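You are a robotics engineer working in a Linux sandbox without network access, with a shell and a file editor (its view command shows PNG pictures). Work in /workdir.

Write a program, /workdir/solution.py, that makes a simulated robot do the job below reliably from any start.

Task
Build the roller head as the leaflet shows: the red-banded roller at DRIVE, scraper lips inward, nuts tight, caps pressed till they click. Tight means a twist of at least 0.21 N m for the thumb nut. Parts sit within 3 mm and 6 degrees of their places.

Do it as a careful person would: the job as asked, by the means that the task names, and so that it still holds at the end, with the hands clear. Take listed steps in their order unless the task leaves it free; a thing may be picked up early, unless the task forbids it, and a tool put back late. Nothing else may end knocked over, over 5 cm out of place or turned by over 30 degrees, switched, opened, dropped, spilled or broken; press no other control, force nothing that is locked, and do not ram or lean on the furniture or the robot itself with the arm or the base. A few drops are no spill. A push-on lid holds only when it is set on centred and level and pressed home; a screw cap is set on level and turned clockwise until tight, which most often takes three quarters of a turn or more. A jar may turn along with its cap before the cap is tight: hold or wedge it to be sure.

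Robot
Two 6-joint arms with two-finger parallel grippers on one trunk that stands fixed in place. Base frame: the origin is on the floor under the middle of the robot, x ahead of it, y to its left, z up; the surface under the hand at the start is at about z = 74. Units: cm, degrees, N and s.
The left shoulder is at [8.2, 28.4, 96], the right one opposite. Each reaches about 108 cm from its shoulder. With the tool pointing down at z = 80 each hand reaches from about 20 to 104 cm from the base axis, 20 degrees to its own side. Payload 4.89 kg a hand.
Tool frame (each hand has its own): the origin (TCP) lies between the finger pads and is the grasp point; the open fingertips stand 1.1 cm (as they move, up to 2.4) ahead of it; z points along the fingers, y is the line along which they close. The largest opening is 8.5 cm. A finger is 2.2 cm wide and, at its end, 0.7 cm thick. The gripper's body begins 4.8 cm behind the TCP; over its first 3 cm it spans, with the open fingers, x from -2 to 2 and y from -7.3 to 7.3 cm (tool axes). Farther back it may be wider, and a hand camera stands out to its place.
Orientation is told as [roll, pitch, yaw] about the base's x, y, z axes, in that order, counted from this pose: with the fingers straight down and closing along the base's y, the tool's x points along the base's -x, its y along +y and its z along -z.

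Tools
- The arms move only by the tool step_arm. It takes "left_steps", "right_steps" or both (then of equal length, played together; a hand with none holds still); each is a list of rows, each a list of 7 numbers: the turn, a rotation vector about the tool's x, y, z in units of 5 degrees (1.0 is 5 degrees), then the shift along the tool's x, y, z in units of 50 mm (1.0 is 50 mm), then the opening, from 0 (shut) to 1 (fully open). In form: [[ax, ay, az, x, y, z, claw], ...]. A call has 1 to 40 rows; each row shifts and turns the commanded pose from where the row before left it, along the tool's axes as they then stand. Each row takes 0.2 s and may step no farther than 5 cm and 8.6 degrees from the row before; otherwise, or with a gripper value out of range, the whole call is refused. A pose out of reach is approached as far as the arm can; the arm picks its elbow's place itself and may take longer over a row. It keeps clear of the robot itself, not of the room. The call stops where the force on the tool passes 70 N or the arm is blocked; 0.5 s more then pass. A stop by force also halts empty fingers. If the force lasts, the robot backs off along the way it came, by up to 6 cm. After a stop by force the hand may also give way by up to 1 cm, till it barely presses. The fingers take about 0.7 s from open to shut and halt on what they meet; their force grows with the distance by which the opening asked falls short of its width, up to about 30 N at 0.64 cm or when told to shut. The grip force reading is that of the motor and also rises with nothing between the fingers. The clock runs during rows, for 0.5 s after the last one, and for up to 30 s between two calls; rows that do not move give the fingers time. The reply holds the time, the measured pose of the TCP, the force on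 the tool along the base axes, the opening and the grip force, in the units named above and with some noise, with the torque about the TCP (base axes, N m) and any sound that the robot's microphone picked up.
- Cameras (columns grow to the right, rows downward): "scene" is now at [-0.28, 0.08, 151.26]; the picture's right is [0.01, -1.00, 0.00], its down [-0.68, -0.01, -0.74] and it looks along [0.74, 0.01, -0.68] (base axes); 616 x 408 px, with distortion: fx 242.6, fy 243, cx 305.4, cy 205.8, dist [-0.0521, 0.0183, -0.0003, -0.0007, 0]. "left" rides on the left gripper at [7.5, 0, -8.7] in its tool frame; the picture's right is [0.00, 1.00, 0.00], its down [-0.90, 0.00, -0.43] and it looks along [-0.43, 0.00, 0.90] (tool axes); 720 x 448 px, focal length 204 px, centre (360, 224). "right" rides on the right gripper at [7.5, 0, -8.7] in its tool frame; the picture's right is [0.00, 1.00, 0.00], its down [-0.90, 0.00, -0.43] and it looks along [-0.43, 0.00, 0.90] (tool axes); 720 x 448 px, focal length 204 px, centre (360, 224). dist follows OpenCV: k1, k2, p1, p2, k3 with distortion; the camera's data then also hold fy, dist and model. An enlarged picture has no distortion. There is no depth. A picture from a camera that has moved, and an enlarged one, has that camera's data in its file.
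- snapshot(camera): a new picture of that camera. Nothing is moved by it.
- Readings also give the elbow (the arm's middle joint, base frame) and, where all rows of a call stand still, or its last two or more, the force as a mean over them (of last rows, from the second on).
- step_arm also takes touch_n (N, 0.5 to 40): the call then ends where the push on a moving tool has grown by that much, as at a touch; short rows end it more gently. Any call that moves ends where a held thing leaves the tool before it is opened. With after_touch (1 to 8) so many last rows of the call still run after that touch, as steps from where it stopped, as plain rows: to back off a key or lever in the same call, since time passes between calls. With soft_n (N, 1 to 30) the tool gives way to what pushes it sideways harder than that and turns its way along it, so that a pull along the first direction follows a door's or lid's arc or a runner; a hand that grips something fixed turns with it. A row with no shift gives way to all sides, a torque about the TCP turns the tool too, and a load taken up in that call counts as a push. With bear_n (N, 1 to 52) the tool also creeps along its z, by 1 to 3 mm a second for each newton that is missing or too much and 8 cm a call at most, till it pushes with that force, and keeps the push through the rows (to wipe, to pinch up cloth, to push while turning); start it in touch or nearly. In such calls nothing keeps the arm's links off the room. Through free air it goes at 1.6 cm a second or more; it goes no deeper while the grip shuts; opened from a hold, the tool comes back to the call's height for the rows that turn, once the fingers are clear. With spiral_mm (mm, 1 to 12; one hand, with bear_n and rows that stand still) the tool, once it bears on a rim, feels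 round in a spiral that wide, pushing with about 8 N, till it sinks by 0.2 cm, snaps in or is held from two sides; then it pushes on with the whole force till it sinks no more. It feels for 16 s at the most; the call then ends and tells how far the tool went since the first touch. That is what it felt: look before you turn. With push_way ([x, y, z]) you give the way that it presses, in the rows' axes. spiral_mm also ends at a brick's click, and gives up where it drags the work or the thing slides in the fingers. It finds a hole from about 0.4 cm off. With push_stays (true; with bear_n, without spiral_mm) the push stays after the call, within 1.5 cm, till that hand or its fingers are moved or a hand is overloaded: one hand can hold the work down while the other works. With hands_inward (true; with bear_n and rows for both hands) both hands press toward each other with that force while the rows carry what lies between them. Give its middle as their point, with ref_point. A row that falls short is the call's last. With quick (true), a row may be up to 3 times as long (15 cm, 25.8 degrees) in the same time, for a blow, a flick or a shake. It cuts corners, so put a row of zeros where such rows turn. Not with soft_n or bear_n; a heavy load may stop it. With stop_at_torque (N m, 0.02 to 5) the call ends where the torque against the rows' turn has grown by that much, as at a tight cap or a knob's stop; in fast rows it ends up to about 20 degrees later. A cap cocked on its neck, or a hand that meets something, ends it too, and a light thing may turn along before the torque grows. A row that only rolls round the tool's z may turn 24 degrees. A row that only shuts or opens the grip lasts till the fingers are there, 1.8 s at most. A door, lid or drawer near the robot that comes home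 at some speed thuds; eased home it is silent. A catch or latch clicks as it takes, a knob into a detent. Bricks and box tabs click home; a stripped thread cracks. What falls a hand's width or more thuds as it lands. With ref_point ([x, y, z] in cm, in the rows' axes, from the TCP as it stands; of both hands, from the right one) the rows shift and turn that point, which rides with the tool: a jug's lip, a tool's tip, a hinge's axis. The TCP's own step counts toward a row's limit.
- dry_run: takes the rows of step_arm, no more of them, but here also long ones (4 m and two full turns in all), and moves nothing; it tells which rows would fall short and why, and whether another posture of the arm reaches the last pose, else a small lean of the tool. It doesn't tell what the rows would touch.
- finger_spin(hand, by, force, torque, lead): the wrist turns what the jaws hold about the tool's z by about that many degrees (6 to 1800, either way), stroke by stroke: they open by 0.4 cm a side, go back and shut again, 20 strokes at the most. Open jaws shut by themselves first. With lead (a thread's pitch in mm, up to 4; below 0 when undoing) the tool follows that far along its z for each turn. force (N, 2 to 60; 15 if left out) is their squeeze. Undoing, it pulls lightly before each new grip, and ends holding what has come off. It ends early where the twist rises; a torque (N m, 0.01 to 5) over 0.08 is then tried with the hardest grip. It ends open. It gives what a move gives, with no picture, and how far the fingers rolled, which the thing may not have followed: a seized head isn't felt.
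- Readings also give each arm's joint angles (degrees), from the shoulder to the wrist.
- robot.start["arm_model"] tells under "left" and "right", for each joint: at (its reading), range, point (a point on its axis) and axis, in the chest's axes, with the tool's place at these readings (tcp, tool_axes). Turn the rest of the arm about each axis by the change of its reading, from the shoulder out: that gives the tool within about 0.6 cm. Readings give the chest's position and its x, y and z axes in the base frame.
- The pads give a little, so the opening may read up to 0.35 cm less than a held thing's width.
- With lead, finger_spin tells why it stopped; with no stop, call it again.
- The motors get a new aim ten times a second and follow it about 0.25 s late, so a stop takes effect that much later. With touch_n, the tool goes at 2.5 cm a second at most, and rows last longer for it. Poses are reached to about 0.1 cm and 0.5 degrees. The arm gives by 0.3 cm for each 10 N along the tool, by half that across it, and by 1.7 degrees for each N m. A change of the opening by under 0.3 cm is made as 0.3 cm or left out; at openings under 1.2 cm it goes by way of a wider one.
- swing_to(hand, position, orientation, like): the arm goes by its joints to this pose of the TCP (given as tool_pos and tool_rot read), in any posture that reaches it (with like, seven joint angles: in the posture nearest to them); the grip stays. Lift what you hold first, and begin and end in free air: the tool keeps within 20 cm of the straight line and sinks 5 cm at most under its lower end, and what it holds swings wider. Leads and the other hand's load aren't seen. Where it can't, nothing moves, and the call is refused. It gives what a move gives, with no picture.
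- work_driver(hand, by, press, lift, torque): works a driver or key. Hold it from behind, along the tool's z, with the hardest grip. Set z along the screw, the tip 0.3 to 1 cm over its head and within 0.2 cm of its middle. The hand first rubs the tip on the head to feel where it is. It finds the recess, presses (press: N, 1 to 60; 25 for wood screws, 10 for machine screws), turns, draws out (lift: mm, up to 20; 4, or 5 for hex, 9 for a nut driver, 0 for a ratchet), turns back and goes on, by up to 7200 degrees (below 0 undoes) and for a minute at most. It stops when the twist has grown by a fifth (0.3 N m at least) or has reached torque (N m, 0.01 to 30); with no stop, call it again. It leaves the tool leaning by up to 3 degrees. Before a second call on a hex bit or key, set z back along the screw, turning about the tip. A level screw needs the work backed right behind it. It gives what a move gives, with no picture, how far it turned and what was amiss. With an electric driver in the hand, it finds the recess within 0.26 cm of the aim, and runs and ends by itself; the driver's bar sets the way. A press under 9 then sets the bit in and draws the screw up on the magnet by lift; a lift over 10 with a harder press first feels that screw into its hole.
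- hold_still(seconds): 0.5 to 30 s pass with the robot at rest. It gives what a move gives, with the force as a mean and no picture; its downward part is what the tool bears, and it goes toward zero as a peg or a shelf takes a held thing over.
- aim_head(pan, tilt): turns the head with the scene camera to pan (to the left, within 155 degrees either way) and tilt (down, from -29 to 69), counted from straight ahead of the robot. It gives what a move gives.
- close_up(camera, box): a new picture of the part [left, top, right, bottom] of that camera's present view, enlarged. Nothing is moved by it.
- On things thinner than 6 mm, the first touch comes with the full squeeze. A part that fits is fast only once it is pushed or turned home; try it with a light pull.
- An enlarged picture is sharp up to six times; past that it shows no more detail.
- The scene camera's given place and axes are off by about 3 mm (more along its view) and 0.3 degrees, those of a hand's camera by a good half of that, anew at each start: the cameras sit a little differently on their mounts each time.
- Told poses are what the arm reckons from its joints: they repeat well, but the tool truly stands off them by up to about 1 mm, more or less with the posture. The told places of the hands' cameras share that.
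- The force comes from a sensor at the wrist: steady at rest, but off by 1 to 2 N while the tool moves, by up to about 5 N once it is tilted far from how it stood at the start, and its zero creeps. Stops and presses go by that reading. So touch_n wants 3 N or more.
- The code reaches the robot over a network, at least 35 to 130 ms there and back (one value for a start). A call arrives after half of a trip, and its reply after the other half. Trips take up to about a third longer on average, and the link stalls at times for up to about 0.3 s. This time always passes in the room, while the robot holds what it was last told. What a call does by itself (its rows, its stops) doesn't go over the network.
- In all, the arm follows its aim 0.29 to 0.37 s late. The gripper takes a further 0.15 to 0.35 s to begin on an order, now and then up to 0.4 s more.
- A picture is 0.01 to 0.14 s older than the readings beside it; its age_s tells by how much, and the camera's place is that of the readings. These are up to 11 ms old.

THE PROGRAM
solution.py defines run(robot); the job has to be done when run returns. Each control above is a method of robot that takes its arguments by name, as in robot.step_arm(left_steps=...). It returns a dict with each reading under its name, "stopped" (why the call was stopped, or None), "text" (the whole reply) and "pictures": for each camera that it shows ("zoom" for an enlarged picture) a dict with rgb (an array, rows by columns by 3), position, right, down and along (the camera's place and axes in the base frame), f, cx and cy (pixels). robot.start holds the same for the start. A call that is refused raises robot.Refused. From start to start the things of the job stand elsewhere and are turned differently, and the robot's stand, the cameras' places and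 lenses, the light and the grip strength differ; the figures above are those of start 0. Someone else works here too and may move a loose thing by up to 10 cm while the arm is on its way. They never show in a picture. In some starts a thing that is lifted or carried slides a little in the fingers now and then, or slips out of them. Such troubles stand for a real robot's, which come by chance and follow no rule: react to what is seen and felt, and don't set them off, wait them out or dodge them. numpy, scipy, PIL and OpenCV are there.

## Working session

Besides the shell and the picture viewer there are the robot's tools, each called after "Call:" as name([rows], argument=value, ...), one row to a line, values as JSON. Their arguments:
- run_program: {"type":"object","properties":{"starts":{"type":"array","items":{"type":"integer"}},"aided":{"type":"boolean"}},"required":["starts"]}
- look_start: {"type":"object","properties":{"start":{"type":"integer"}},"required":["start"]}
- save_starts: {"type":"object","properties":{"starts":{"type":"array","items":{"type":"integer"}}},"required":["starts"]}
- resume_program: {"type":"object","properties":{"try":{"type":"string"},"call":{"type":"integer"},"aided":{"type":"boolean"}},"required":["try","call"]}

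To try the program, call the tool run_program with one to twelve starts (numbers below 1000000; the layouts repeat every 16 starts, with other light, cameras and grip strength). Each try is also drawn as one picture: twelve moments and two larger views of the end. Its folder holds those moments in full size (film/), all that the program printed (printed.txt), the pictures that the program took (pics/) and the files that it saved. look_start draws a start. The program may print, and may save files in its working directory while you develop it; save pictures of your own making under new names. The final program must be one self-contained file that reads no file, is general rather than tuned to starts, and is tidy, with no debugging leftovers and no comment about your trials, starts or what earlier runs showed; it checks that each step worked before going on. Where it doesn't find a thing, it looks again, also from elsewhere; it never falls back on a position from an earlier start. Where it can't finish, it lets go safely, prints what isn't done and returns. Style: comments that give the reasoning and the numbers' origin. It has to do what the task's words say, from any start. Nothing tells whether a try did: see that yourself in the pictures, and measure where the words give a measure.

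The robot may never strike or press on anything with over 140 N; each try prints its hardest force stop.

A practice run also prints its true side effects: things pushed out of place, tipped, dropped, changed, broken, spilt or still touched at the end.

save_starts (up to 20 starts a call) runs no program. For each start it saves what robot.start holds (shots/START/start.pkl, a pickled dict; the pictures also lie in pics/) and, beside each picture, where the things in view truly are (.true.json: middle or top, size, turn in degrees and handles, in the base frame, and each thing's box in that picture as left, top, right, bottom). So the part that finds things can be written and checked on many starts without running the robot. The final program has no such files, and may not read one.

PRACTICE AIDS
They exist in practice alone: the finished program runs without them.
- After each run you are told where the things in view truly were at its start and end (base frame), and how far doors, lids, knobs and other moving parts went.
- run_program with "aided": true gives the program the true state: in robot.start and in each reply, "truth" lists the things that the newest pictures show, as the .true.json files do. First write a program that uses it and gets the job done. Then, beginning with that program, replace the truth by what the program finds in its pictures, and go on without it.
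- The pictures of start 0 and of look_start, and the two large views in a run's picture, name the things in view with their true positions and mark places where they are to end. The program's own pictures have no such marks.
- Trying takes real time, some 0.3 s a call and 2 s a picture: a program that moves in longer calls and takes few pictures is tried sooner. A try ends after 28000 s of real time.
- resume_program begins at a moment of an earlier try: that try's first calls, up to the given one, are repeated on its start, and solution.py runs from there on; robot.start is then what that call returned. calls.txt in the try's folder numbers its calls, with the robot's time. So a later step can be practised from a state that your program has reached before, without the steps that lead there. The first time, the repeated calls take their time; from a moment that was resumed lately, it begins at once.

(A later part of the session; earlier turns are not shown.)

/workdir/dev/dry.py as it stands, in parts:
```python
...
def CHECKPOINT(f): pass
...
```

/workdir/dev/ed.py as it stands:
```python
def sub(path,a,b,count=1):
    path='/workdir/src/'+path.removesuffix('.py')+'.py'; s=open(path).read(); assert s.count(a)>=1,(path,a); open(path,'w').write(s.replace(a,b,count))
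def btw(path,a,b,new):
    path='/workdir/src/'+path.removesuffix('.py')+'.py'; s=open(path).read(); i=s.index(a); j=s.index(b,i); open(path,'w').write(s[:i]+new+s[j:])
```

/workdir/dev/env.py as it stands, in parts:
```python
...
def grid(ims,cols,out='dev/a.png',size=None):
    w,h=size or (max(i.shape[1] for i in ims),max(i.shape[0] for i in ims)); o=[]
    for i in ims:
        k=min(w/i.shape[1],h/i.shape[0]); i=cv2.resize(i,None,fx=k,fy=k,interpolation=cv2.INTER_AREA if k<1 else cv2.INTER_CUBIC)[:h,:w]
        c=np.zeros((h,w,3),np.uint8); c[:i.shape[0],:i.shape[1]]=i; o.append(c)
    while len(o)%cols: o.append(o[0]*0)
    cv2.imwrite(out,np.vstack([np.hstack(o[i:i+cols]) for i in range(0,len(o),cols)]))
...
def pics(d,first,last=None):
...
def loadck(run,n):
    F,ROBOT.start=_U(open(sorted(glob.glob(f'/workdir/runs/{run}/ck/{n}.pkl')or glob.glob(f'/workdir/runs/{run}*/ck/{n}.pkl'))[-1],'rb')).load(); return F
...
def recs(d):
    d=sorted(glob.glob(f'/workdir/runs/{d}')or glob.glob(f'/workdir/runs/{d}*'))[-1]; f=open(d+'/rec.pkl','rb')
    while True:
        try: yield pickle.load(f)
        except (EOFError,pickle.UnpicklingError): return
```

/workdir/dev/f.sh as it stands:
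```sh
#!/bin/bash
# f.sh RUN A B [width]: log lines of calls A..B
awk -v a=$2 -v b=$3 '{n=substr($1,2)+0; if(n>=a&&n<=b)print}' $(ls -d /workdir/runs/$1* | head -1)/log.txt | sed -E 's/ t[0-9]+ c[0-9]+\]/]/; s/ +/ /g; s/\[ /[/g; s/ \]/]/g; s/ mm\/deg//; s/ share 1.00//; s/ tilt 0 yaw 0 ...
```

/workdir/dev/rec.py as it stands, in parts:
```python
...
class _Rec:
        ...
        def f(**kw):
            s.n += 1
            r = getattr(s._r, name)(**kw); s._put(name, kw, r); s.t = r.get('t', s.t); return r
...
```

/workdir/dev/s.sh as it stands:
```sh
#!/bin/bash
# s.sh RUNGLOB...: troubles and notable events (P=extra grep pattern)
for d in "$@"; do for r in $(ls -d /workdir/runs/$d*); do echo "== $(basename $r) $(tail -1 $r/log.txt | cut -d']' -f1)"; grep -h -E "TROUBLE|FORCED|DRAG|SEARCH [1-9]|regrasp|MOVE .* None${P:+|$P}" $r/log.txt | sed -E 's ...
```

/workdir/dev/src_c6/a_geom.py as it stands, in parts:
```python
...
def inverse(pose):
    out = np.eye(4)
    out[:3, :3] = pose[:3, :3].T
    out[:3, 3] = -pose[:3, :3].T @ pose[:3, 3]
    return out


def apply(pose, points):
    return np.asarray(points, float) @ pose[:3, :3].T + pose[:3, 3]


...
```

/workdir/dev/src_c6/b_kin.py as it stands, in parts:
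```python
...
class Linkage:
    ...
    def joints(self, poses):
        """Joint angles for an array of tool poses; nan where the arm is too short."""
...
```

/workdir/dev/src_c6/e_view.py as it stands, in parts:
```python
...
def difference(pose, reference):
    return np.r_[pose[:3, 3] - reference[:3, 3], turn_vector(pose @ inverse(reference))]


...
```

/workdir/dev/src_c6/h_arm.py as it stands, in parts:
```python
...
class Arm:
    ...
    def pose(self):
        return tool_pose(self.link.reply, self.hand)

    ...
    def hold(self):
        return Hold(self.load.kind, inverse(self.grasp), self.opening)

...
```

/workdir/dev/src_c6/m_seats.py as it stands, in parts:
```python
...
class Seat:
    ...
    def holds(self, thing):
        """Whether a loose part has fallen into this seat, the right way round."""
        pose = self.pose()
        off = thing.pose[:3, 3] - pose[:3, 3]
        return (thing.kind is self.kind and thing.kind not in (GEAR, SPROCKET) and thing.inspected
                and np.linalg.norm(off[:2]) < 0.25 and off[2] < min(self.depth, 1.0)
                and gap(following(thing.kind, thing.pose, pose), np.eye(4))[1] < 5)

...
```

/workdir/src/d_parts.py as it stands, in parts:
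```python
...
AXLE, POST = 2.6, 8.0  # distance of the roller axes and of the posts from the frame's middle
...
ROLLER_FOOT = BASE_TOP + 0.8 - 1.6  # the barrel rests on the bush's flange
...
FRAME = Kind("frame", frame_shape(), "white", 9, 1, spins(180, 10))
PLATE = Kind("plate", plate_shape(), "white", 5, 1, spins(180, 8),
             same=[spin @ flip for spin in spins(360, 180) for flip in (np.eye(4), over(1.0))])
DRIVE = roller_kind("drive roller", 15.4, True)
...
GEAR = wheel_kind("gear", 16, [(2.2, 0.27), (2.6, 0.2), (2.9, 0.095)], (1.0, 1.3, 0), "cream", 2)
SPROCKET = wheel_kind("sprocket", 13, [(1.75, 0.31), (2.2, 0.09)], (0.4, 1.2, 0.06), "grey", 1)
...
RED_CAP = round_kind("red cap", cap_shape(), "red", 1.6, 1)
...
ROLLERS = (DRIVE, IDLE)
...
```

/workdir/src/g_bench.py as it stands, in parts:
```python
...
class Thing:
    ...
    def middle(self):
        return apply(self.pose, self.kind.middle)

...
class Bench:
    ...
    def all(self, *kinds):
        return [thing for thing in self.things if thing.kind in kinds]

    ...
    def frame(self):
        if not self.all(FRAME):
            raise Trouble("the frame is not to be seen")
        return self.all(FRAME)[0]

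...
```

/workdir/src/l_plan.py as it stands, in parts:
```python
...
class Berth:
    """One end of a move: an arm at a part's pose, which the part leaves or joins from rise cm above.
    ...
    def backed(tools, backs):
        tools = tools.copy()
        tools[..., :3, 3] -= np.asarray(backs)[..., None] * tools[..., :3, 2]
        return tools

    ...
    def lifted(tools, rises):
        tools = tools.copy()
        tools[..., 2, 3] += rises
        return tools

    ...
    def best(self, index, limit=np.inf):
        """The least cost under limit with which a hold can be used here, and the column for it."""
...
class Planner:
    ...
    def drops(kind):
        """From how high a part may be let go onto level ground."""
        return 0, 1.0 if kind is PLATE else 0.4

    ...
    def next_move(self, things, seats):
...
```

```bash
cd /workdir; N=40 dev/s.sh 022
```

```text
== 022_start80 [1099 t2140 c333
[107] DROP drive roller frame [2.4 2.5 14.2];[109] ! the drive roller slipped ;[140] DROP drive roller frame [2.1 -8.1 11.6];[142] ! the drive roller slipped ;[154] ! the frame is not where the head saw it ;[238] DROP scraper frame [-15.1 3.8 19.7];[240] ! the scraper slipped ;[267] DROP scraper frame [-26.7 3.7 14.6];[269] ! the scraper slipped ;[322] MOVE scraper left None 7.5 lean 50;[604] DROP nut frame [8.3 1.5 23.7];[606] ! the nut slipped ;x3 [932] ! no gear is to be seen 
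== 022_start82 [1178 t2214 c130
[45] DROP bush frame [1.8 -5.0 7.6];[47] ! the bush slipped ;[144] MOVE drive roller left None 4.7 lean 23;[302] DROP plate frame [-1.4 -4.8 23.5];[304] ! the plate slipped ;[371] DROP bush frame [11.7 -28.0 8.3];[373] ! the bush slipped ;[815] DROP sprocket frame [-5.2 4.0 20.0];[817] ! the sprocket slipped ;x2 [869] ! the sprocket is no longer where it was ;[1034] ! no sprocket is to be seen ;[1081] ! the sprocket is no longer where it was ;[1092] ! the frame is not where the head saw it ;[1177] ! no sprocket is to be seen 
== 022_start83 [1196 t2049 c168
[72] DROP bush frame [-0.9 -1.8 8.4];[74] ! the bush slipped ;[131] MOVE drive roller right None 2.2 lean 11;[195] DROP idle roller frame [-8.1 -11.1 10.7];[197] ! the idle roller slipped ;[213] MOVE idle roller right None 12.7 lean 51;[293] MOVE scraper left None 0.2 lean 0;[305] DROP scraper frame [3.5 -28.9 13.4];[307] ! the scraper slipped ;[324] MOVE scraper right None 7.4 lean 30;[410] DROP bush frame [-4.7 -3.5 20.8];[412] ! the bush slipped ;[804] DROP gear frame [-8.3 5.2 18.6];[806] ! the gear slipped ;[844] DROP gear frame [-5.5 3.7 20.2];[846] ! the gear slipped ;[907] MOVE gear right None 11.1 lean 57;[912] MOVE gear right None 11.6 lean 60;[1028] ! the red cap-D did not go home ;x15 [1040] ! the frame is not where the head saw it 
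== 022_start86 [865 t1503 c147
[44] DROP bush frame [0.4 1.2 8.4];[46] ! the bush slipped ;[113] DROP bush frame [-33.1 28.8 23.9];[115] ! the bush slipped ;[146] MOVE bush right None 11.2 lean 40;[175] MOVE bush right None 5.7 lean 40;[298] MOVE scraper left None 0.3 lean 0;[309] DROP scraper frame [-28.7 7.3 11.3];[311] ! the scraper slipped ;x4 [374] ! a pose is out of reach ;[566] DRAG bush left [107.5 27.7 79.1] [0.5 -0.0 -0.8] [-3.1 -3.8 0.];[584] DRAG bush left [107.1 26.9 79.1] [0.4 -0.0 -0.8] [-2.2 -4.4 0.];[598] DRAG bush left [106.6 25.7 79.1] [0.4 -0.0 -0.8] [-2.9 -4.0 0.];[612] DRAG bush left [106.3 25.2 79.2] [0.4 -0.0 -0.8] [-1.3 4.8 0.];[680] SEARCH 1;[687] ! the nut-I is not in its place ;x9 [699] ! the frame is not where the head saw it ;[815] ! the nut did not come up ;x2 [817] ! the arm was stopped on its way ;x3 [842] ! the frame is not where the head saw it 
== 022_start87 [1264 t2380 c264
[59] SEARCH 1;[85] DROP bush frame [-6.9 14.5 10.0];[87] ! the bush slipped ;[154] DROP drive roller frame [-27.4 19.0 14.6];[156] ! the drive roller slipped ;[199] MOVE idle roller left None 3.9 lean 33;[296] ! the scraper slipped ;[356] DROP plate frame [-0.0 -7.5 20.5];[358] ! the plate slipped ;[374] MOVE gear left None 5.4 lean 10;[398] MOVE nut right None 0.5 lean 0;[423] DRAG plate right [74.7 -3.2 77.5] [0.1 0.0 -0.9] [-2.4 4.3 0.];[510] DRAG bush left [98.9 3.8 79.4] [0.3 -0.4 -0.8] [-4.9 -0.5 0.];[525] DRAG bush left [99.1 3.6 79.2] [0.3 -0.1 -0.9] [-4.7 1.5 0.];[540] MOVE bush left None 8.0 lean 25;[946] DROP sprocket frame [26.6 3.1 13.8];[948] ! the sprocket slipped ;[1014] DROP red cap frame [14.5 3.7 19.5];[1016] ! the red cap slipped ;[1046] DRAG red cap right [85.4 -16.6 77.1] [0.0 0.4 -0.9] [-4.3 -2.4 0.];[1073] MOVE red cap right None 11.8 lean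 60;[1085] DROP red cap frame [-16.8 -8.4 21.5];x2 [1087] ! the red cap slipped ;x13 [1131] ! the frame is not where the head saw it 
== 022_start88 [1009 t1761 c166
[44] DROP bush frame [2.1 -2.1 13.1];[46] ! the bush slipped ;[89] ! the fingers missed the bush ;[118] DROP bush frame [1.3 2.2 8.8];[120] ! the bush slipped ;[148] ! the bush is no longer where it was ;[264] DROP idle roller frame [-30.2 16.7 12.1];[266] ! the idle roller slipped ;[283] MOVE idle roller left None 2.6 lean 28;[294] DROP idle roller frame [-8.0 -9.7 17.8];[296] ! the idle roller slipped ;[373] MOVE scraper left None 0.2 lean 0;[444] DROP plate frame [23.1 6.6 13.];[446] ! the plate slipped ;[474] DROP plate frame [0.0 -5.2 33.];[476] ! the plate slipped ;[737] DROP nut frame [22.2 -7.5 11.4];[739] ! the nut slipped ;[770] MOVE nut right None 8.3 lean 50;[783] regrasp 0.3 [0.0 0.1 -0.1 -1.5 -0.7 0.0];[783] ! the nut has shifted in the fingers ;[786] regrasp 0.3 [0.0 0.0 -0.1 -1.8 0.3 0.0];[809] MOVE nut right None 6.5 lean 41;[822] regrasp 0.4 [0. 0.0 0.2 -2.3 -0.6 -0.0];[825] regrasp 0.3 [0.1 0.1 -0. -0.1 0.1 -0.9];[854] ! the frame has moved ;x13 [875] ! the frame is not where the head saw it 
== 022_start89 [1061 t1842 c89
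[44] DROP bush frame [-0.2 -0.4 7.8];[46] ! the bush slipped ;[165] DROP idle roller frame [-11.2 11.4 32.3];[167] ! the idle roller slipped ;[242] MOVE scraper left None 0.1 lean 0;[757] DROP gear frame [-21.3 -3.0 11.8];[759] ! the gear slipped ;[858] DROP sprocket frame [-9.0 -11.0 17.1];[860] ! the sprocket slipped ;[960] DROP green cap frame [-11.5 -3.1 19.6];[962] ! the green cap slipped ;[990] MOVE green cap right None 1.2 lean 10
== 022_start92 [1203 t1932 c162
[69] DROP bush frame [-1.6 2.3 8.4];[71] ! the bush slipped ;[203] MOVE scraper left None 6.6 lean 40;[514] DROP nut frame [-4.7 3.4 17.7];[516] ! the nut slipped ;[544] MOVE nut left None 2.2 lean 20;[547] ! the nut is no longer where it was ;[572] MOVE nut left None 2.2 lean 20;[575] ! the nut is no longer where it was ;[606] MOVE nut left None 9.0 lean 42;[620] regrasp 0.3 [-0.0 0.0 0.1 2.4 2.9 1.8];[620] ! the nut has shifted in the fingers ;[624] regrasp 0.4 [-0.0 -0.0 0.7 0.2 0.8 1.6];[664] MOVE nut left None 13.0 lean 52;[678] regrasp 0.4 [-0.0 0.0 0.0 -1.3 -1.6 -0.9];[678] DROP nut frame [-10.9 -3.1 18.3];[680] ! the nut slipped ;[697] MOVE nut left None 0.5 lean 0;[712] regrasp 0.5 [-0.0 -0. 0.0 0.0 -0.2 0.0];[1028] SEARCH 1;[1035] ! no way to press on the red cap ;x15 [1047] ! the frame is not where the head saw it 
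```

```bash
cd /workdir; F='grep -v -e settle -e review -e ]\ red -e ^\[[0-9]*\]\ *$'; dev/f.sh 022_start83 995 1055 130 | $F | head -40; echo; dev/f.sh 022_start92 1015 1050 130 | $F | head -40
```

```text
grep: Trailing backslash
grep: Trailing backslash
grep: Trailing backslash
grep: Trailing backslash
```

```bash
cd /workdir; cat > dev/g.sh <<'EOF'
#!/bin/bash
# g.sh RUN A B [width] [max lines]: log lines without the chatter
/workdir/dev/f.sh $1 $2 $3 ${4:-140} | grep -v -E 'settle|review|\] red [-0-9]|^\[[0-9]+\] *$|CHECKPOINT' | sed -E 's/np.float64\(([0-9]\.[0-9]{0,2})[0-9]*\)/\1/g; s/measure /m /; s/score /s/; s/ share / h/' | head -${5:-40}
EOF
chmod +x dev/g.sh; dev/g.sh 022_start83 995 1055; echo; dev/g.sh 022_start92 1015 1050
```

```text
[996] m red cap s0.87 [0.28 -0.11 -0.45 -0.31 -0.4 -0.]
[1002] at [0.52 0.25 0.64 -0.08 0.14 0.1]
[1003] gripped 1.75 1.8 [-0.55 -0.94 0.1] 37.7
[1005] m red cap s0.82 h0.70 [0.46 0.43 -0.05 0.07 -0.09 0.]
[1007] m red cap s0.82 h0.70 [0.05 -0.02 -0.03 -0.09 -0.12 -0.]
[1009] m frame s0.41 h0.72 [-0.55 -1.63 -2.15 -0.09 -0.23 0.11]
[1009] m frame s0.96 h0.21 [0.17 -0.33 0.47 -0.05 0.13 0.08]
[1009] m drive roller s0.15 h0.10 [-0.11 0.02 -0.07 -0.13 -0.61 -5.42]
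[1011] m red cap s0.83 h0.70 [-0.03 0.01 0. 0.06 0.08 0.]
[1015] lowered [0.36 -0.18 -2.25 -0.01 -0.04 0.05] [0.32 -0.6 1.05] [0.27 -0.08 0.] False
[1018] m red cap s0.84 h0.73 [1.22 -1.78 -10.57 0.27 1.05 -0.]
[1018] seat red cap at the DRIVE end [1.22 -1.78 -10.57] False
[1024] pressed [0.8 0. -12.61] [-0.5 -1.5 4.8] []
[1025] pressed [0.9 0. -12.61] [-0.45 -1.61 4.94] []
[1026] HEARD snap
[1028] m red cap s0.85 h0.73 [1.1 -1.52 -10.31 0.08 1.24 -0.01]
[1028] seat red cap at the DRIVE end [1.1 -1.52 -10.31] False
[1028] TROUBLE the red cap at the DRIVE end did not go home 
[1037] frame frame [79.49 -12.32 75.64] tilt 1 yaw -175 s0.21 colour 0.67 worth -38.1 [-1.15 0.51 0.03]
[1040] m frame s0.18 [2.21 5.89 -0.27 -0.05 0.01 -0.37]
[1040] TROUBLE the frame is not where the head saw it 
[1049] frame frame [79.54 -12.31 75.6] tilt 1 yaw -175 s0.21 colour 0.66 worth -38.6 [-1.1 0.52 -0.01]
[1051] m frame s0.26 h0.98 [0.21 -4.35 0.02 -0.03 -0.01 0.48]
[1051] TROUBLE the frame is not where the head saw it 

[1015] m red cap s0.78 h0.70 [0.12 -0.08 -0.5 -0.21 -0.24 -0.]
[1017] m red cap s0.77 h0.70 [0.04 0.01 -0.02 -0.04 -0.01 0.]
[1019] m frame s0.51 h0.78 [-0.21 0.95 2.36 0.21 0.06 0.16]
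[1019] m frame s0.97 h0.16 [-0.34 0.46 0.46 -0. -0.03 0.06]
[1019] m drive roller s0.79 h0.05 [0.09 0.04 0.11 -0.28 0.37 -0.31]
[1021] m red cap s0.77 h0.70 [0.01 0.03 -0.05 0. 0.1 -0.]
[1025] lowered [0.46 -0.05 10.98 -0.11 -0.27 0.08] [-0.39 -0.43 0.57] [-0.13 0.08 -0.02] False
[1025] SEARCH 0
[1028] lowered [-0.23 -0.53 4.8 -0.06 -0.49 0.06] [-0.4 -1.12 1.03] [-0.14 0.07 -0.05] False
[1028] SEARCH 1
[1029] HEARD snap
[1029] STOP stopped in row 2 (right hand): it sank and bears again, or is held from two sides; the commanded pose is now the measured one
[1029] stopped in row 2 (right hand): it sank and bears again, or is held from two sides; the commanded pose is now the measured one ['the r
[1031] lowered [-0.84 -0.53 2.98 -1.04 -0.84 -0.21] [0.79 -3.31 0.58] [-0.29 0.04 -0.06] False
[1034] m red cap s0.84 [-0.5 -2.3 3.83 0.65 -0.96 0.]
[1034] seat red cap at the DRIVE end [-0.5 -2.3 3.83] False
[1035] TROUBLE no way to press on the red cap 
[1044] frame frame [85.69 7.91 75.4] tilt 1 yaw -158 s0.40 colour 0.63 worth 19.5 [1.29 -0.04 0.01]
[1047] m frame s0.20 [1.82 -4.91 -0.11 -0.03 -0.01 0.6]
[1047] TROUBLE the frame is not where the head saw it 
```

```bash
cd /workdir; export OPENBLAS_NUM_THREADS=1; cat > dev/fr.py <<'EOF'
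# fr.py RUN: the frame's believed pose and the shafts' at each checkpoint (only changes)
exec(open('dev/env.py').read())
run=sys.argv[1]; d=sorted(glob.glob(f'runs/{run}*'))[-1]; last=None; first=None
for n in sorted(int(os.path.basename(p)[:-4]) for p in glob.glob(d+'/ck/*.pkl')):
    F=loadck(run,n); f=F.bench.frame.pose; first=f if first is None else first
    v=np.r_[difference(f,first)*[10,10,10,1,1,1],np.concatenate([((inverse(f)@r.pose)[:3,3]-[AXLE*(1 if r.kind is DRIVE else -1),0,ROLLER_FOOT])*10 if r.built else [0,0,0] for r in F.bench.all(*ROLLERS)] or [[]])]
    if last is None or len(v)!=len(last) or abs(v-last).max()>float(os.environ.get('D',1)): print(n,np.round(v,1)); last=v
EOF
python dev/fr.py 022_start83; python dev/fr.py 022_start92; python dev/fr.py 021_start70
```

```text
30 [ 0.  0.  0.  0. -0.  0.  0.  0.  0.  0.  0.  0.]
87 [ 1.5  1.2 -0.4  0.  -0.3 -0.1  0.   0.   0.   0.   0.   0. ]
178 [ 0.3 -0.7 -0.6 -0.1  0.2  0.  -0.  -0.   0.   0.   0.   0. ]
289 [ 0.5  0.7 -0.7  0.1 -0.  -0.2 -0.  -0.   0.   0.  -0.   0. ]
374 [ 0.2  0.8  0.3  0.  -0.  -0.1 -0.  -0.   0.   0.  -0.   0. ]
497 [-0.1  0.8  1.7  0.1  0.4 -0.1 -0.3  0.1 -0.1 -0.3  0.1 -0.4]
523 [ 1.  -0.   0.5  0.1 -0.4 -0.1 -0.3  0.1 -0.1 -0.3  0.1 -0.4]
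992 [-0.   0.4  0.4  0.2 -0.3 -0.1 -0.7  0.2  0.  -0.2  0.   0.3]
1019 [ 0.1  0.   0.8  0.1 -0.1 -0.  -1.3 -0.1  1.3  0.3 -0.1  2. ]
30 [ 0.  0.  0.  0. -0. -0.  0.  0.  0.  0.  0.  0.]
58 [ 1.6  0.1  0.3  0.  -0.1 -0.2  0.   0.   0.   0.   0.   0. ]
287 [ 0.2  0.2 -0.5  0.1 -0.1  0.1 -0.  -0.  -0.   0.   0.  -0. ]
346 [ 1.   0.2  0.5 -0.1  0.2  0.  -0.  -0.2 -0.  -0.1 -0.1 -0.1]
1003 [-0.1 -0.2  0.1 -0.2 -0.1 -0.1 -0.2 -0.2 -0.1 -0.1 -0.2 -0.3]
30 [ 0.  0.  0. -0. -0. -0.  0.  0.  0.  0.  0.  0.]
```

```bash
cd /workdir; export OPENBLAS_NUM_THREADS=1; cat > /tmp/a.py <<'EOF'
exec(open('dev/env.py').read())
for run,ns in(('022_start83',(992,1019)),('022_start92',(1003,1035))):
  for n in ns:
    try: F=loadck(run,n)
    except Exception as e: print(n,e); continue
    print(run,n,'frame',F.bench.frame.pose[:3,3],'seat',F.steps[-2][0].pose()[:3,3],[(t.kind.name,np.round((inverse(F.bench.frame.pose)@t.pose)[:3,3],1).tolist(),round(t.tilt,1)) for t in F.bench.standing if t.kind in (*ROLLERS,GEAR,SPROCKET,RED_CAP)])
grid(pics('022_start83',[1009,1018,1040])+pics('022_start92',[1019,1034,1047]),4,size=(480,300))
EOF
python /tmp/a.py
```

```text
022_start83 992 frame [ 80.62 -12.81  74.06] seat [ 77.9  -13.06  91.21] [('drive roller', [2.5, 0.0, 1.4], np.float64(0.7)), ('sprocket', [2.6, -0.0, 16.1], np.float64(0.7)), ('idle roller', [-2.6, 0.0, 1.4], np.float64(0.2)), ('gear', [-2.7, -0.1, 14.7], np.float64(0.2)), ('gear', [2.5, -0.1, 14.5], np.float64(0.1))]
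022_start83 1019 frame [ 80.64 -12.84  74.1 ] seat [ 77.85 -12.91  92.15] [('drive roller', [2.5, -0.0, 1.5], np.float64(1.0)), ('sprocket', [2.5, -0.2, 17.9], np.float64(0.3)), ('red cap', [2.6, -0.3, 19.5], np.float64(1.0)), ('idle roller', [-2.6, -0.0, 1.6], np.float64(0.6)), ('gear', [-2.7, -0.3, 16.2], np.float64(0.6)), ('gear', [2.4, -0.3, 16.0], np.float64(0.6))]
022_start92 1003 frame [84.44  7.9  73.99] seat [82.09  7.02 90.67] [('drive roller', [2.6, -0.0, 1.4], np.float64(0.3)), ('idle roller', [-2.6, -0.0, 1.4], np.float64(0.2)), ('gear', [-2.6, 0.0, 13.8], np.float64(0.0)), ('sprocket', [2.5, -0.0, 15.2], np.float64(0.3)), ('gear', [2.6, 0.0, 13.8], np.float64(0.1))]
022_start92 1035 frame [84.4   7.95 74.03] seat [82.14  7.12 90.49] [('drive roller', [2.6, -0.0, 1.4], np.float64(0.7)), ('idle roller', [-2.6, -0.0, 1.3], np.float64(0.2)), ('gear', [-2.5, 0.0, 13.5], np.float64(0.1)), ('sprocket', [2.5, -0.0, 14.8], np.float64(0.2)), ('red cap', [2.5, 0.2, 16.5], np.float64(0.5)), ('gear', [2.6, 0.0, 13.4], np.float64(0.2))]
```

View /workdir/dev/a.png

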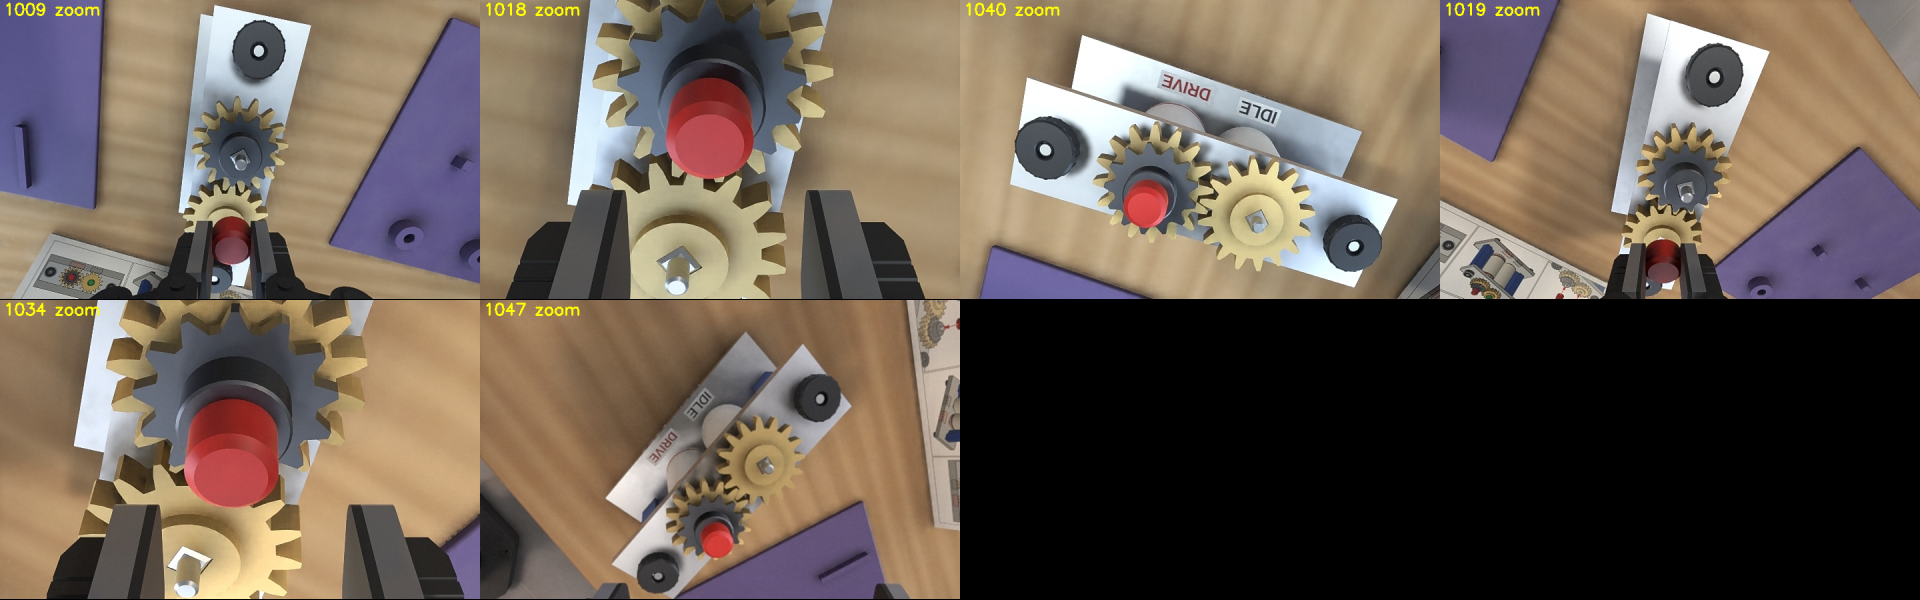

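```bash
cd /workdir; export OPENBLAS_NUM_THREADS=1; cat > /tmp/a.py <<'EOF'
exec(open('dev/env.py').read())
for run,ns in(('022_start83',(523,992,1019)),('021_start70',None),('021_start77',None),('022_start88',None),('022_start86',None)):
  ns=ns or [max(int(os.path.basename(p)[:-4]) for p in glob.glob(f'runs/{run}/ck/*.pkl'))]
  print(run,[(n,float('%.2g'%(np.linalg.det(loadck(run,n).bench.frame.pose)-1))) for n in ns])
EOF
python /tmp/a.py; cat > /tmp/e.py <<'EOF'
exec(open('/workdir/dev/ed.py').read())
btw('a_geom','def inverse(pose):','def apply(','''def inverse(pose):
    """A true inverse: with a mere transpose, rounding errors would treble at each correction of a pose."""
    return np.linalg.inv(pose)


''')
EOF
python /tmp/e.py;  dev/g.sh 022_start80 140 175; echo; dev/g.sh 022_start86 309 440 140 30;  echo; dev/g.sh 022_start86 660 720
```

```text
022_start83 [(523, 1e-05), (992, 0.0077), (1019, 0.023)]
021_start70 [(1101, -0.00078)]
021_start77 [(958, 0.0023)]
022_start88 [(836, 0.053)]
022_start86 [(803, -0.17)]
[140] m drive roller s0.75 [0.53 -0.46 -0.25 -0.51 -0.09 -0.12]
[140] FORCED DROP drive roller from [75.34 1.84 85.57] frame [2.13 -8.14 11.61]
[142] HEARD thud
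[142] TROUBLE the drive roller slipped out of the fingers 
[151] frame frame [83.57 3.71 75.37] tilt 0 yaw -93 s0.69 h0.99 colour 0.94 worth 72.2 [0. 0.06 0.]
[154] m frame s0.00 h0.00 [0. 0. 0. 0. 0. -0.]
[154] TROUBLE the frame is not where the head saw it 
[163] frame frame [83.57 3.71 75.36] tilt 0 yaw -93 s0.72 h0.96 colour 0.94 worth 77.2 [0.01 0.06 -0.01]
[165] m frame s0.81 h0.99 [0.18 0.03 -0.1 -0.02 0.01 0.02]
[166] PLAN drive roller left drive roller at the DRIVE end 6.0 lean 40
[169] MOVE drive roller right drive roller at the DRIVE end 6.0 lean 50
[173] gear [108.35 -53.74 73.79] tilt 19 yaw 29 s0.58 colour 0.02 worth 1.9 gear [103.43 -52.78 74.18] tilt 16 yaw -0 score 0.55 h
[174] m drive roller s0.00 h0.00 [0. 0. 0. 0. 0. 0.]

[309] m scraper s0.84 h0.86 [0.09 0.07 0.3 -0.3 -0.22 -0.]
[309] FORCED DROP scraper from [81.6 20.27 85.35] frame [-28.73 7.35 11.31]
[311] TROUBLE the scraper slipped out of the fingers 
[321] frame frame [89.98 -8.2 75.56] tilt 0 yaw -59 s0.69 h0.98 colour 0.71 worth 154.1 [-0.13 -0.05 0.08]
[321] scraper [80.61 14.86 79.6] tilt 0 yaw 92 s0.85 colour 0.99 worth 30.0 scraper [80.61 14.86 79.6] tilt 0 yaw 92 score 0.85 h1
[324] m frame s0.61 [-0.25 -0.24 -0.08 0. 0.01 -0.16]
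[325] PLAN scraper right scraper at the DRIVE end 10.7 lean 20
[327] bush [107.78 27.65 75.07] tilt 63 yaw -1 s0.55 h0.36 colour 0.99 worth 3.5
[328] MOVE scraper right scraper at the DRIVE end 10.7 lean 20
[332] m scraper s0.78 [-0.26 0.06 0.13 0.01 0.04 0.17]
[336] at [-0.35 -0.37 0.04 -0.24 -0.23 -0.21]
[337] gripped 3.75 3.76 [-2.55 -2.06 1.03] 33.0
[339] m scraper s0.87 h0.87 [-0.11 -0.26 0.1 0.02 -0.08 -0.1]
[341] m scraper s0.77 h0.87 [-0.03 -0.07 -0.1 -0.08 0.08 -0.14]
[343] m frame s0.60 [-0.24 0.07 -1.04 -0.02 0.15 -0.16]
[343] m frame s0.78 h0.65 [-0.44 0.11 -0.64 0.06 0.05 -0.08]
[345] m scraper s0.76 h0.87 [0.04 0.04 0.02 0.04 -0.03 0.04]
[350] lowered [0.05 -0.2 -2.68 -0.2 0.06 -0.08] [0.16 0.32 0.06] [0.08 -0.2 -0.03] False
[353] m scraper s0.73 h0.96 [0.03 0.06 -0.36 -0. 0.02 -0.84]
[353] seat scraper at the DRIVE end [0.03 0.06 -0.36] True
[354] PLAN plate right plate 5.2 lean 29
[359] MOVE plate right plate 5.2 lean 30
[362] m plate s0.81 [0.04 0.06 0.01 -0.1 -0.42 -0.02]
[367] at [0.12 -0.17 -0.1 -0.28 -0.15 -0.18]
[368] gripped 5.4 5.4 [-1.87 2. 0.88] 32.4
[370] m plate s0.77 h0.68 [0.24 -0.1 0.04 -0.14 -0.26 0.]
[372] m plate s0.72 h0.68 [-0.14 0.23 -0.15 0.49 -1.22 0.04]
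[374] m frame s0.62 h0.17 [0.48 -0.1 0.7 0.04 0.06 -0.15]
[374] m frame s0.64 h0.11 [0.67 -0.28 -0.05 0.01 -0.11 -0.03]
[374] TROUBLE a pose is out of reach 

[664] at [0.66 0.05 0.04 0.04 0.07 -0.19]
[665] gripped 2.76 2.8 [-1.21 -0.77 0.87] 32.9
[667] m nut s0.63 h0.82 [-0.18 0.19 0.22 0.25 -0.23 -0.]
[669] m nut s0.63 h0.82 [-0.01 0.05 -0.02 0.12 0.13 -0.]
[671] m frame s0.49 h0.98 [-1.95 0.25 2.89 0.22 0.14 -0.94]
[671] m frame s0.51 h0.37 [0.02 -0.29 1.85 0. -0.55 -0.36]
[673] m nut s0.64 h0.82 [0.08 0.06 -0.08 -0.01 -0.06 -0.]
[677] lowered [-0.45 0.24 4.08 -0.15 0.24 -0.22] [-0.16 0.43 0.54] [-0.02 -0.17 -0.01] False
[677] SEARCH 0
[680] lowered [0.03 0.55 3.9 0.07 -0.11 -0.23] [-1.88 -0.27 11.18] [0.05 -0.16 0.] False
[680] SEARCH 1
[681] STOP stopped in row 2 (right hand): it sank and bears again, or is held from two sides; the commanded pose is now the measured one
[681] stopped in row 2 (right hand): it sank and bears again, or is held from two sides; the commanded pose is now the measured one ['the ri
[683] lowered [-0.22 3.88 -2.11 -0.08 0.17 -0.12] [0.05 0.51 2.55] [0.05 -0.19 -0.02] False
[687] m nut s0.63 [-0.22 4.63 -1. -0.13 1.09 -0.]
[687] TROUBLE the nut at the IDLE end is not in its place 
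[696] frame frame [89.77 -8.57 75.63] tilt 1 yaw -64 s0.44 h0.97 colour 0.63 worth 19.5 [-0.27 -0.33 0.02]
[699] m frame s0.34 [0.34 -4.29 0.23 -0.03 0.05 -3.67]
[699] TROUBLE the frame is not where the head saw it 
[708] frame frame [89.78 -8.58 75.64] tilt 1 yaw -64 s0.42 h0.98 colour 0.63 worth 18.6 [-0.26 -0.33 0.02]
[710] m frame s0.34 h0.97 [-2.04 1.03 0.16 -0.05 0.1 -3.91]
[710] TROUBLE the frame is not where the head saw it 
[719] frame frame [89.77 -8.58 75.64] tilt 1 yaw -64 s0.43 h0.98 colour 0.63 worth 18.8 [-0.27 -0.33 0.02]
```

```bash
cd /workdir; export OPENBLAS_NUM_THREADS=1; cat > /tmp/a.py <<'EOF'
exec(open('dev/env.py').read())
F=loadck('022_start80',169); print([(t.kind.name,t.middle.round(1).tolist(),round(t.tilt),t.built,t.held) for t in F.bench.things if t.kind in (*ROLLERS,FRAME,PLATE)])
grid(pics('022_start80',[154,173,174])+pics('022_start88',[782,783,822])+pics('022_start92',[543,547,620]),3,size=(480,300))
F=loadck('022_start86',359); seats=F.steps[3]
m=F.planner.next_move(F.bench.all(PLATE),seats)
i=m.start.holds.index(m.hold); c,col=m.end.best(i); print(m.cost,c,m.end.strain[i],m.end.drops, m.hold.pose[:3,3])
t=m.end.tools[i,col]; print(m.arm.linkage.joints([t,Berth.backed(t,m.hold.standoff),Berth.lifted(t,m.end.rise-m.end.drops[col])]))
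EOF
python /tmp/a.py; dev/g.sh 022_start86 374 470 120 | grep -e MOVE -e TROUBLE -e "m plate" -e "put down"
```

```text
[('frame', [83.6, 3.7, 75.4], 0, False, False), ('plate', [93.4, -24.5, 76.3], 0, False, False), ('idle roller', [90.4, 44.7, 81.0], 0, False, False), ('drive roller', [73.2, -2.1, 76.5], 90, False, False)]
5.232095705795542 3.7162183745687574 [ inf  inf 3.55  inf  inf  inf 7.55  inf] [0. 0. 0. 0. 1. 1. 1. 1.] [0.72 0.   1.75]
[[  21.45   68.53   26.81  100.63  119.55 -100.72]
 [  22.73   67.89   22.86   95.31  119.66  -99.26]
 [  21.45   68.37   17.04   90.69  119.55 -100.72]]
[374] TROUBLE a pose is out of reach 
[376] m plate s0.76 h0.68 [-0.06 0.13 0.08 -0.19 -1.3 -0.09]
[379] put down 0.0 [0.31 -0.1 0.19 -0.14 -0.17 0.11] [-2.32 2.46 -2.45]
[397] MOVE plate right plate 5.2 lean 30
[400] m plate s0.78 [0.03 0.09 0.02 -0.08 -0.74 -0.02]
[407] m plate s0.78 h0.67 [-0.31 -0.42 0.1 0.08 -0.04 0.05]
[409] m plate s0.73 h0.68 [-0.12 0.15 -0.2 0.49 -1.26 0.06]
[411] TROUBLE a pose is out of reach 
[413] m plate s0.79 h0.67 [-0.06 0.11 0.18 -0.29 -1.2 -0.05]
[416] put down 0.0 [0.1 0.01 0.58 0. -0. 0.11] [-2.31 2.25 -1.8]
[434] MOVE plate right plate 5.2 lean 30
[439] m plate s0.80 [0.06 0.35 0.02 -0.23 -0.51 -0.02]
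[446] m plate s0.76 h0.68 [0.2 -0.3 0.4 0.01 -0.28 -0.]
[448] m plate s0.72 h0.68 [-0.14 0.18 -0.14 0.52 -1.2 0.06]
[450] TROUBLE a pose is out of reach 
[452] m plate s0.79 h0.68 [-0.08 0.14 0.18 -0.24 -1.07 -0.08]
[455] put down 0.0 [0.44 -0.47 0.46 -0.06 -0.05 0.17] [-1.91 2.36 1.49]
```

View /workdir/dev/a.png

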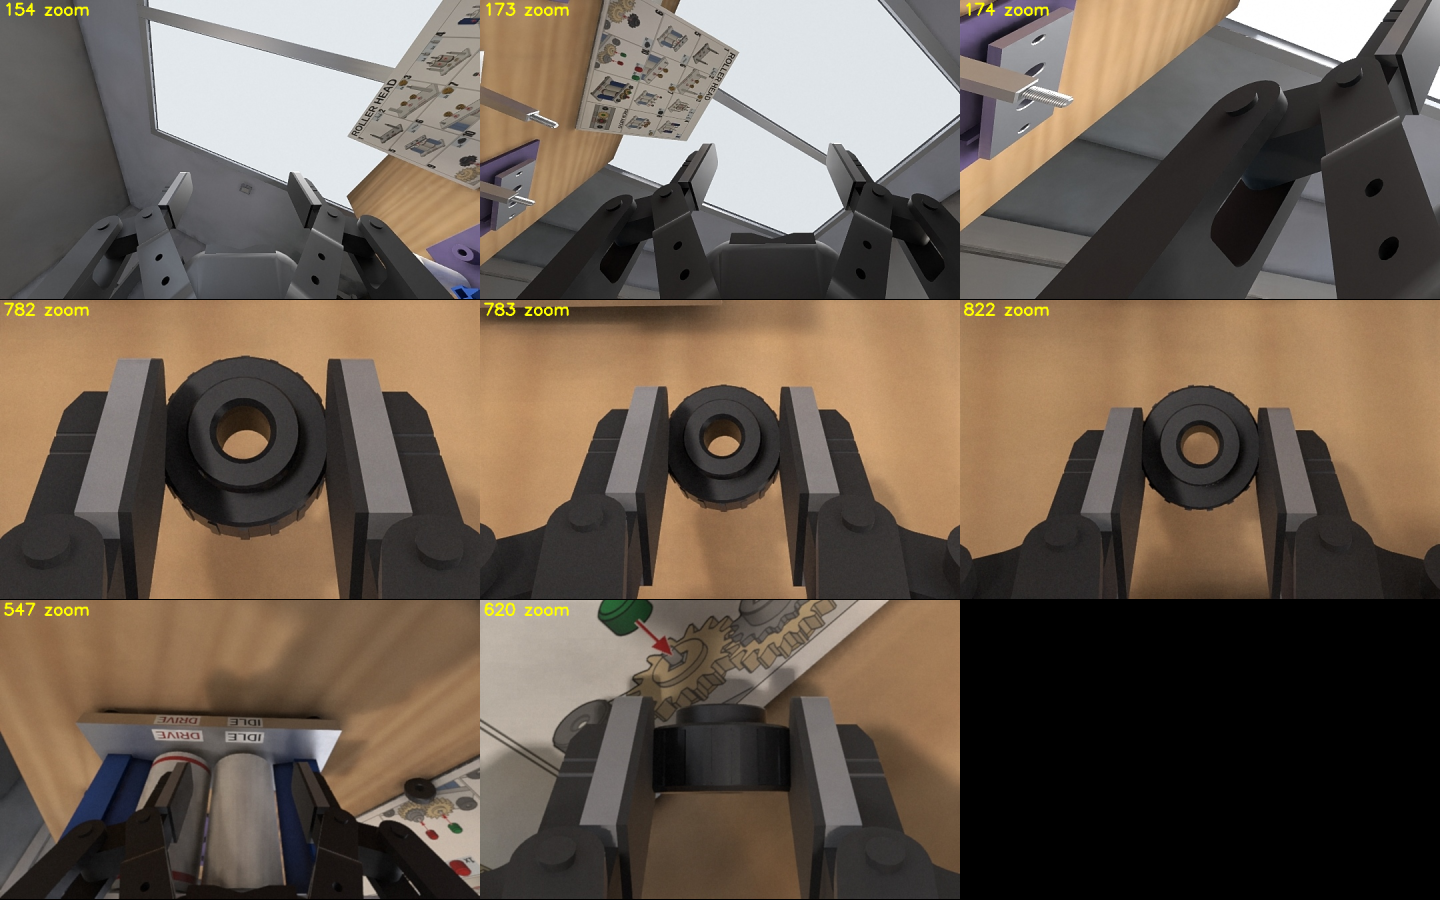

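```bash
cd /workdir; export OPENBLAS_NUM_THREADS=1; cat > /tmp/a.py <<'EOF'
exec(open('dev/env.py').read())
for name,kw,r,n in recs('022_start80'):
    if 141<=n<=176 and name=='step_arm':
        h='left' if 'left_steps' in kw else 'right'
        print(n,h,len(kw[h+'_steps']),r['t'],r[h+'_tool_pos'],r[h+'_tool_rot'],np.round(r[h+'_joint angles']).astype(int),r['stopped'],[l[:150] for l in r['text'].split('\n') if not l.startswith(('left','right','t:','chest','head','stopped'))][:1])
EOF
python /tmp/a.py | cut -c1-260
```

```text
141 right 32 244.9 [70.23, 0.55, 90.16] [17.5, -49.1, 11.9] [ 20  39   0 104 194  79   5] stopped in row 4 (right hand): the held thing left the tool; the commanded pose is now the measured one []
142 right 6 246.9 [70.21, 0.55, 90.2] [17.5, -49.1, 11.9] [ 20  39   0 104 194  79   5] None ['heard: thud']
143 right 26 250.2 [40.6, 28.65, 69.74] [76.3, -11.6, -46.8] [ 60  80   0  82 238 109  83] None []
152 right 1 255.2 [40.6, 28.65, 69.74] [76.3, -11.7, -46.8] [ 60  80   0  82 238 109  83] None []
153 right 26 261.2 [69.34, 23.51, 128.72] [-108.1, 15.3, 92.0] [  47   64    0   30  206  128 -120] None []
155 right 26 267.3 [40.66, 28.59, 69.82] [76.3, -12.1, -47.0] [ 60  80   0  82 238 109  82] None []
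164 left 22 275.7 [81.01, 4.78, 102.26] [0.0, -14.9, -26.3] [ 16  41   0  56 112  88 -10] None []
166 left 1 276.8 [81.01, 4.8, 102.27] [0.0, -14.9, -26.2] [ 16  41   0  56 112  88 -10] None []
167 left 8 279.4 [73.32, -2.02, 89.65] [0.0, 0.0, -33.0] [ 24  48   0  58 106  90  -9] None []
169 left 1 281.4 [73.31, -2.02, 89.65] [0.0, 0.0, -33.0] [ 24  48   0  58 106  90  -9] None []
170 left 26 287.6 [42.03, 55.98, 103.98] [-0.1, 0.1, 0.0] [-42 -16   0 119 102  90 -42] None []
171 right 1 288.7 [40.65, 28.59, 69.81] [76.3, -12.1, -47.0] [ 60  80   0  82 238 109  82] None []
172 right 22 292.7 [72.26, 29.46, 109.01] [92.7, -35.8, -89.4] [ 50  86   0   5 184 138  52] None []
175 right 1 294.7 [72.24, 29.48, 108.99] [93.0, -35.7, -89.4] [ 50  86   0   5 185 137  52] None []
176 right 4 296.3 [72.24, 29.47, 108.99] [93.0, -35.7, -89.4] [ 50  86   0   5 185 137  52] None []
```

```bash
cd /workdir; export OPENBLAS_NUM_THREADS=1; H=95 N=30 W=150 python dev/t.py 022_start92 516 612 nut | grep -v "review \[7[01]\." ; H=95 N=30 W=130 python dev/t.py 022_start82 815 900 sprocket
```

```text
516 TRUE [77.1, 4.8, 88.0] tilt 0 yaw 31
516 TRUE [107.8, 11.4, 75.3] tilt 90 yaw 50
516 TROUBLE the slipped out of the fingers 
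544 [84.8 11.9 77.6] tilt 90 yaw -125 s0.41 c0.61 w0.9 [84.7 11.9 77.6] tilt 90 yaw -148 s0.40 c0.65 w0.7 [77.1 4.91 88.1] tilt 0 yaw -0 s0.62 share 0.59 
544 MOVE left None 2.2 lean 20
547 review [86.1 11.1 74.9] tilt 0 yaw -0 s0.00 share 0.00 c0.40 w0.0
547 TROUBLE the is no longer where it was 
572 [84.5 11.8 77.6] tilt 90 yaw -139 s0.38 c0.70 w0.5 [84.5 11.8 77.6] tilt 90 yaw -138 s0.37 c0.70 w0.5 [77.1 4.89 88.1] tilt 0 yaw 0 s0.59 share 0.50 c
572 MOVE left None 2.2 lean 20
575 review [85.6 11.8 75.4] tilt 90 yaw -136 s0.39 share 0.25 c0.47 w0.5
575 TROUBLE the is no longer where it was 
600 [84.7 11.9 77.6] tilt 90 yaw -139 s0.39 c0.66 w0.7 [77.1 4.91 88.1] tilt 0 yaw 0 s0.62 share 0.54 c0.95 w3.7
604 [92.6 14.1 77.9] tilt 98 yaw -156 s0.40 c0.69 w-1.5
606 [107.7 11.5 75.4 ] tilt 90 yaw -5 s0.67 c0.48 w8.8
606 MOVE left None 9.0 lean 42
610 review [107.7 11.5 75.4] tilt 90 yaw -2 s0.55 c0.86 w4.7
815 TRUE [69.5, -40.0, 78.4] tilt 0 yaw 9
815 FORCED DROP from [79.2 -6. 94.0] frame [-5.27 4.06 20.0]
816 TRUE [52.4, 39.8, 2.1] tilt 94 yaw -169
817 TRUE [55.8, 10.7, 2.1] tilt 99 yaw -122
817 TROUBLE the slipped out of the fingers 
818 TRUE [67.1, 6.1, 0.8] tilt 176 yaw -126
820 TRUE [67.1, 6.1, 0.7] tilt 180 yaw -165
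844 [87.2 44.1 76.2] tilt 159 yaw -44 s0.43 c0.14 w0.9
865 [89.4 18.0 76.4 ] tilt 17 yaw 180 s0.71 share 0.67 c0.65 w2.1 [89.7 24.4 75.7] tilt 168 yaw 176 s0.39 c0.36 w0.3
865 MOVE left at the DRIVE end 1.6 lean 3
869 review [94.7 23.1 75.2] tilt 8 yaw 16 s0.11 share 0.14 c0.63 w-1.2
869 TROUBLE the is no longer where it was 
892 [95.2 57.4 74.2] tilt 10 yaw -62 s0.44 c0.31 w0.8
896 review [93.4 58.5 74.4] tilt 179 yaw 20 s0.09 c0.61 w-5.1
```

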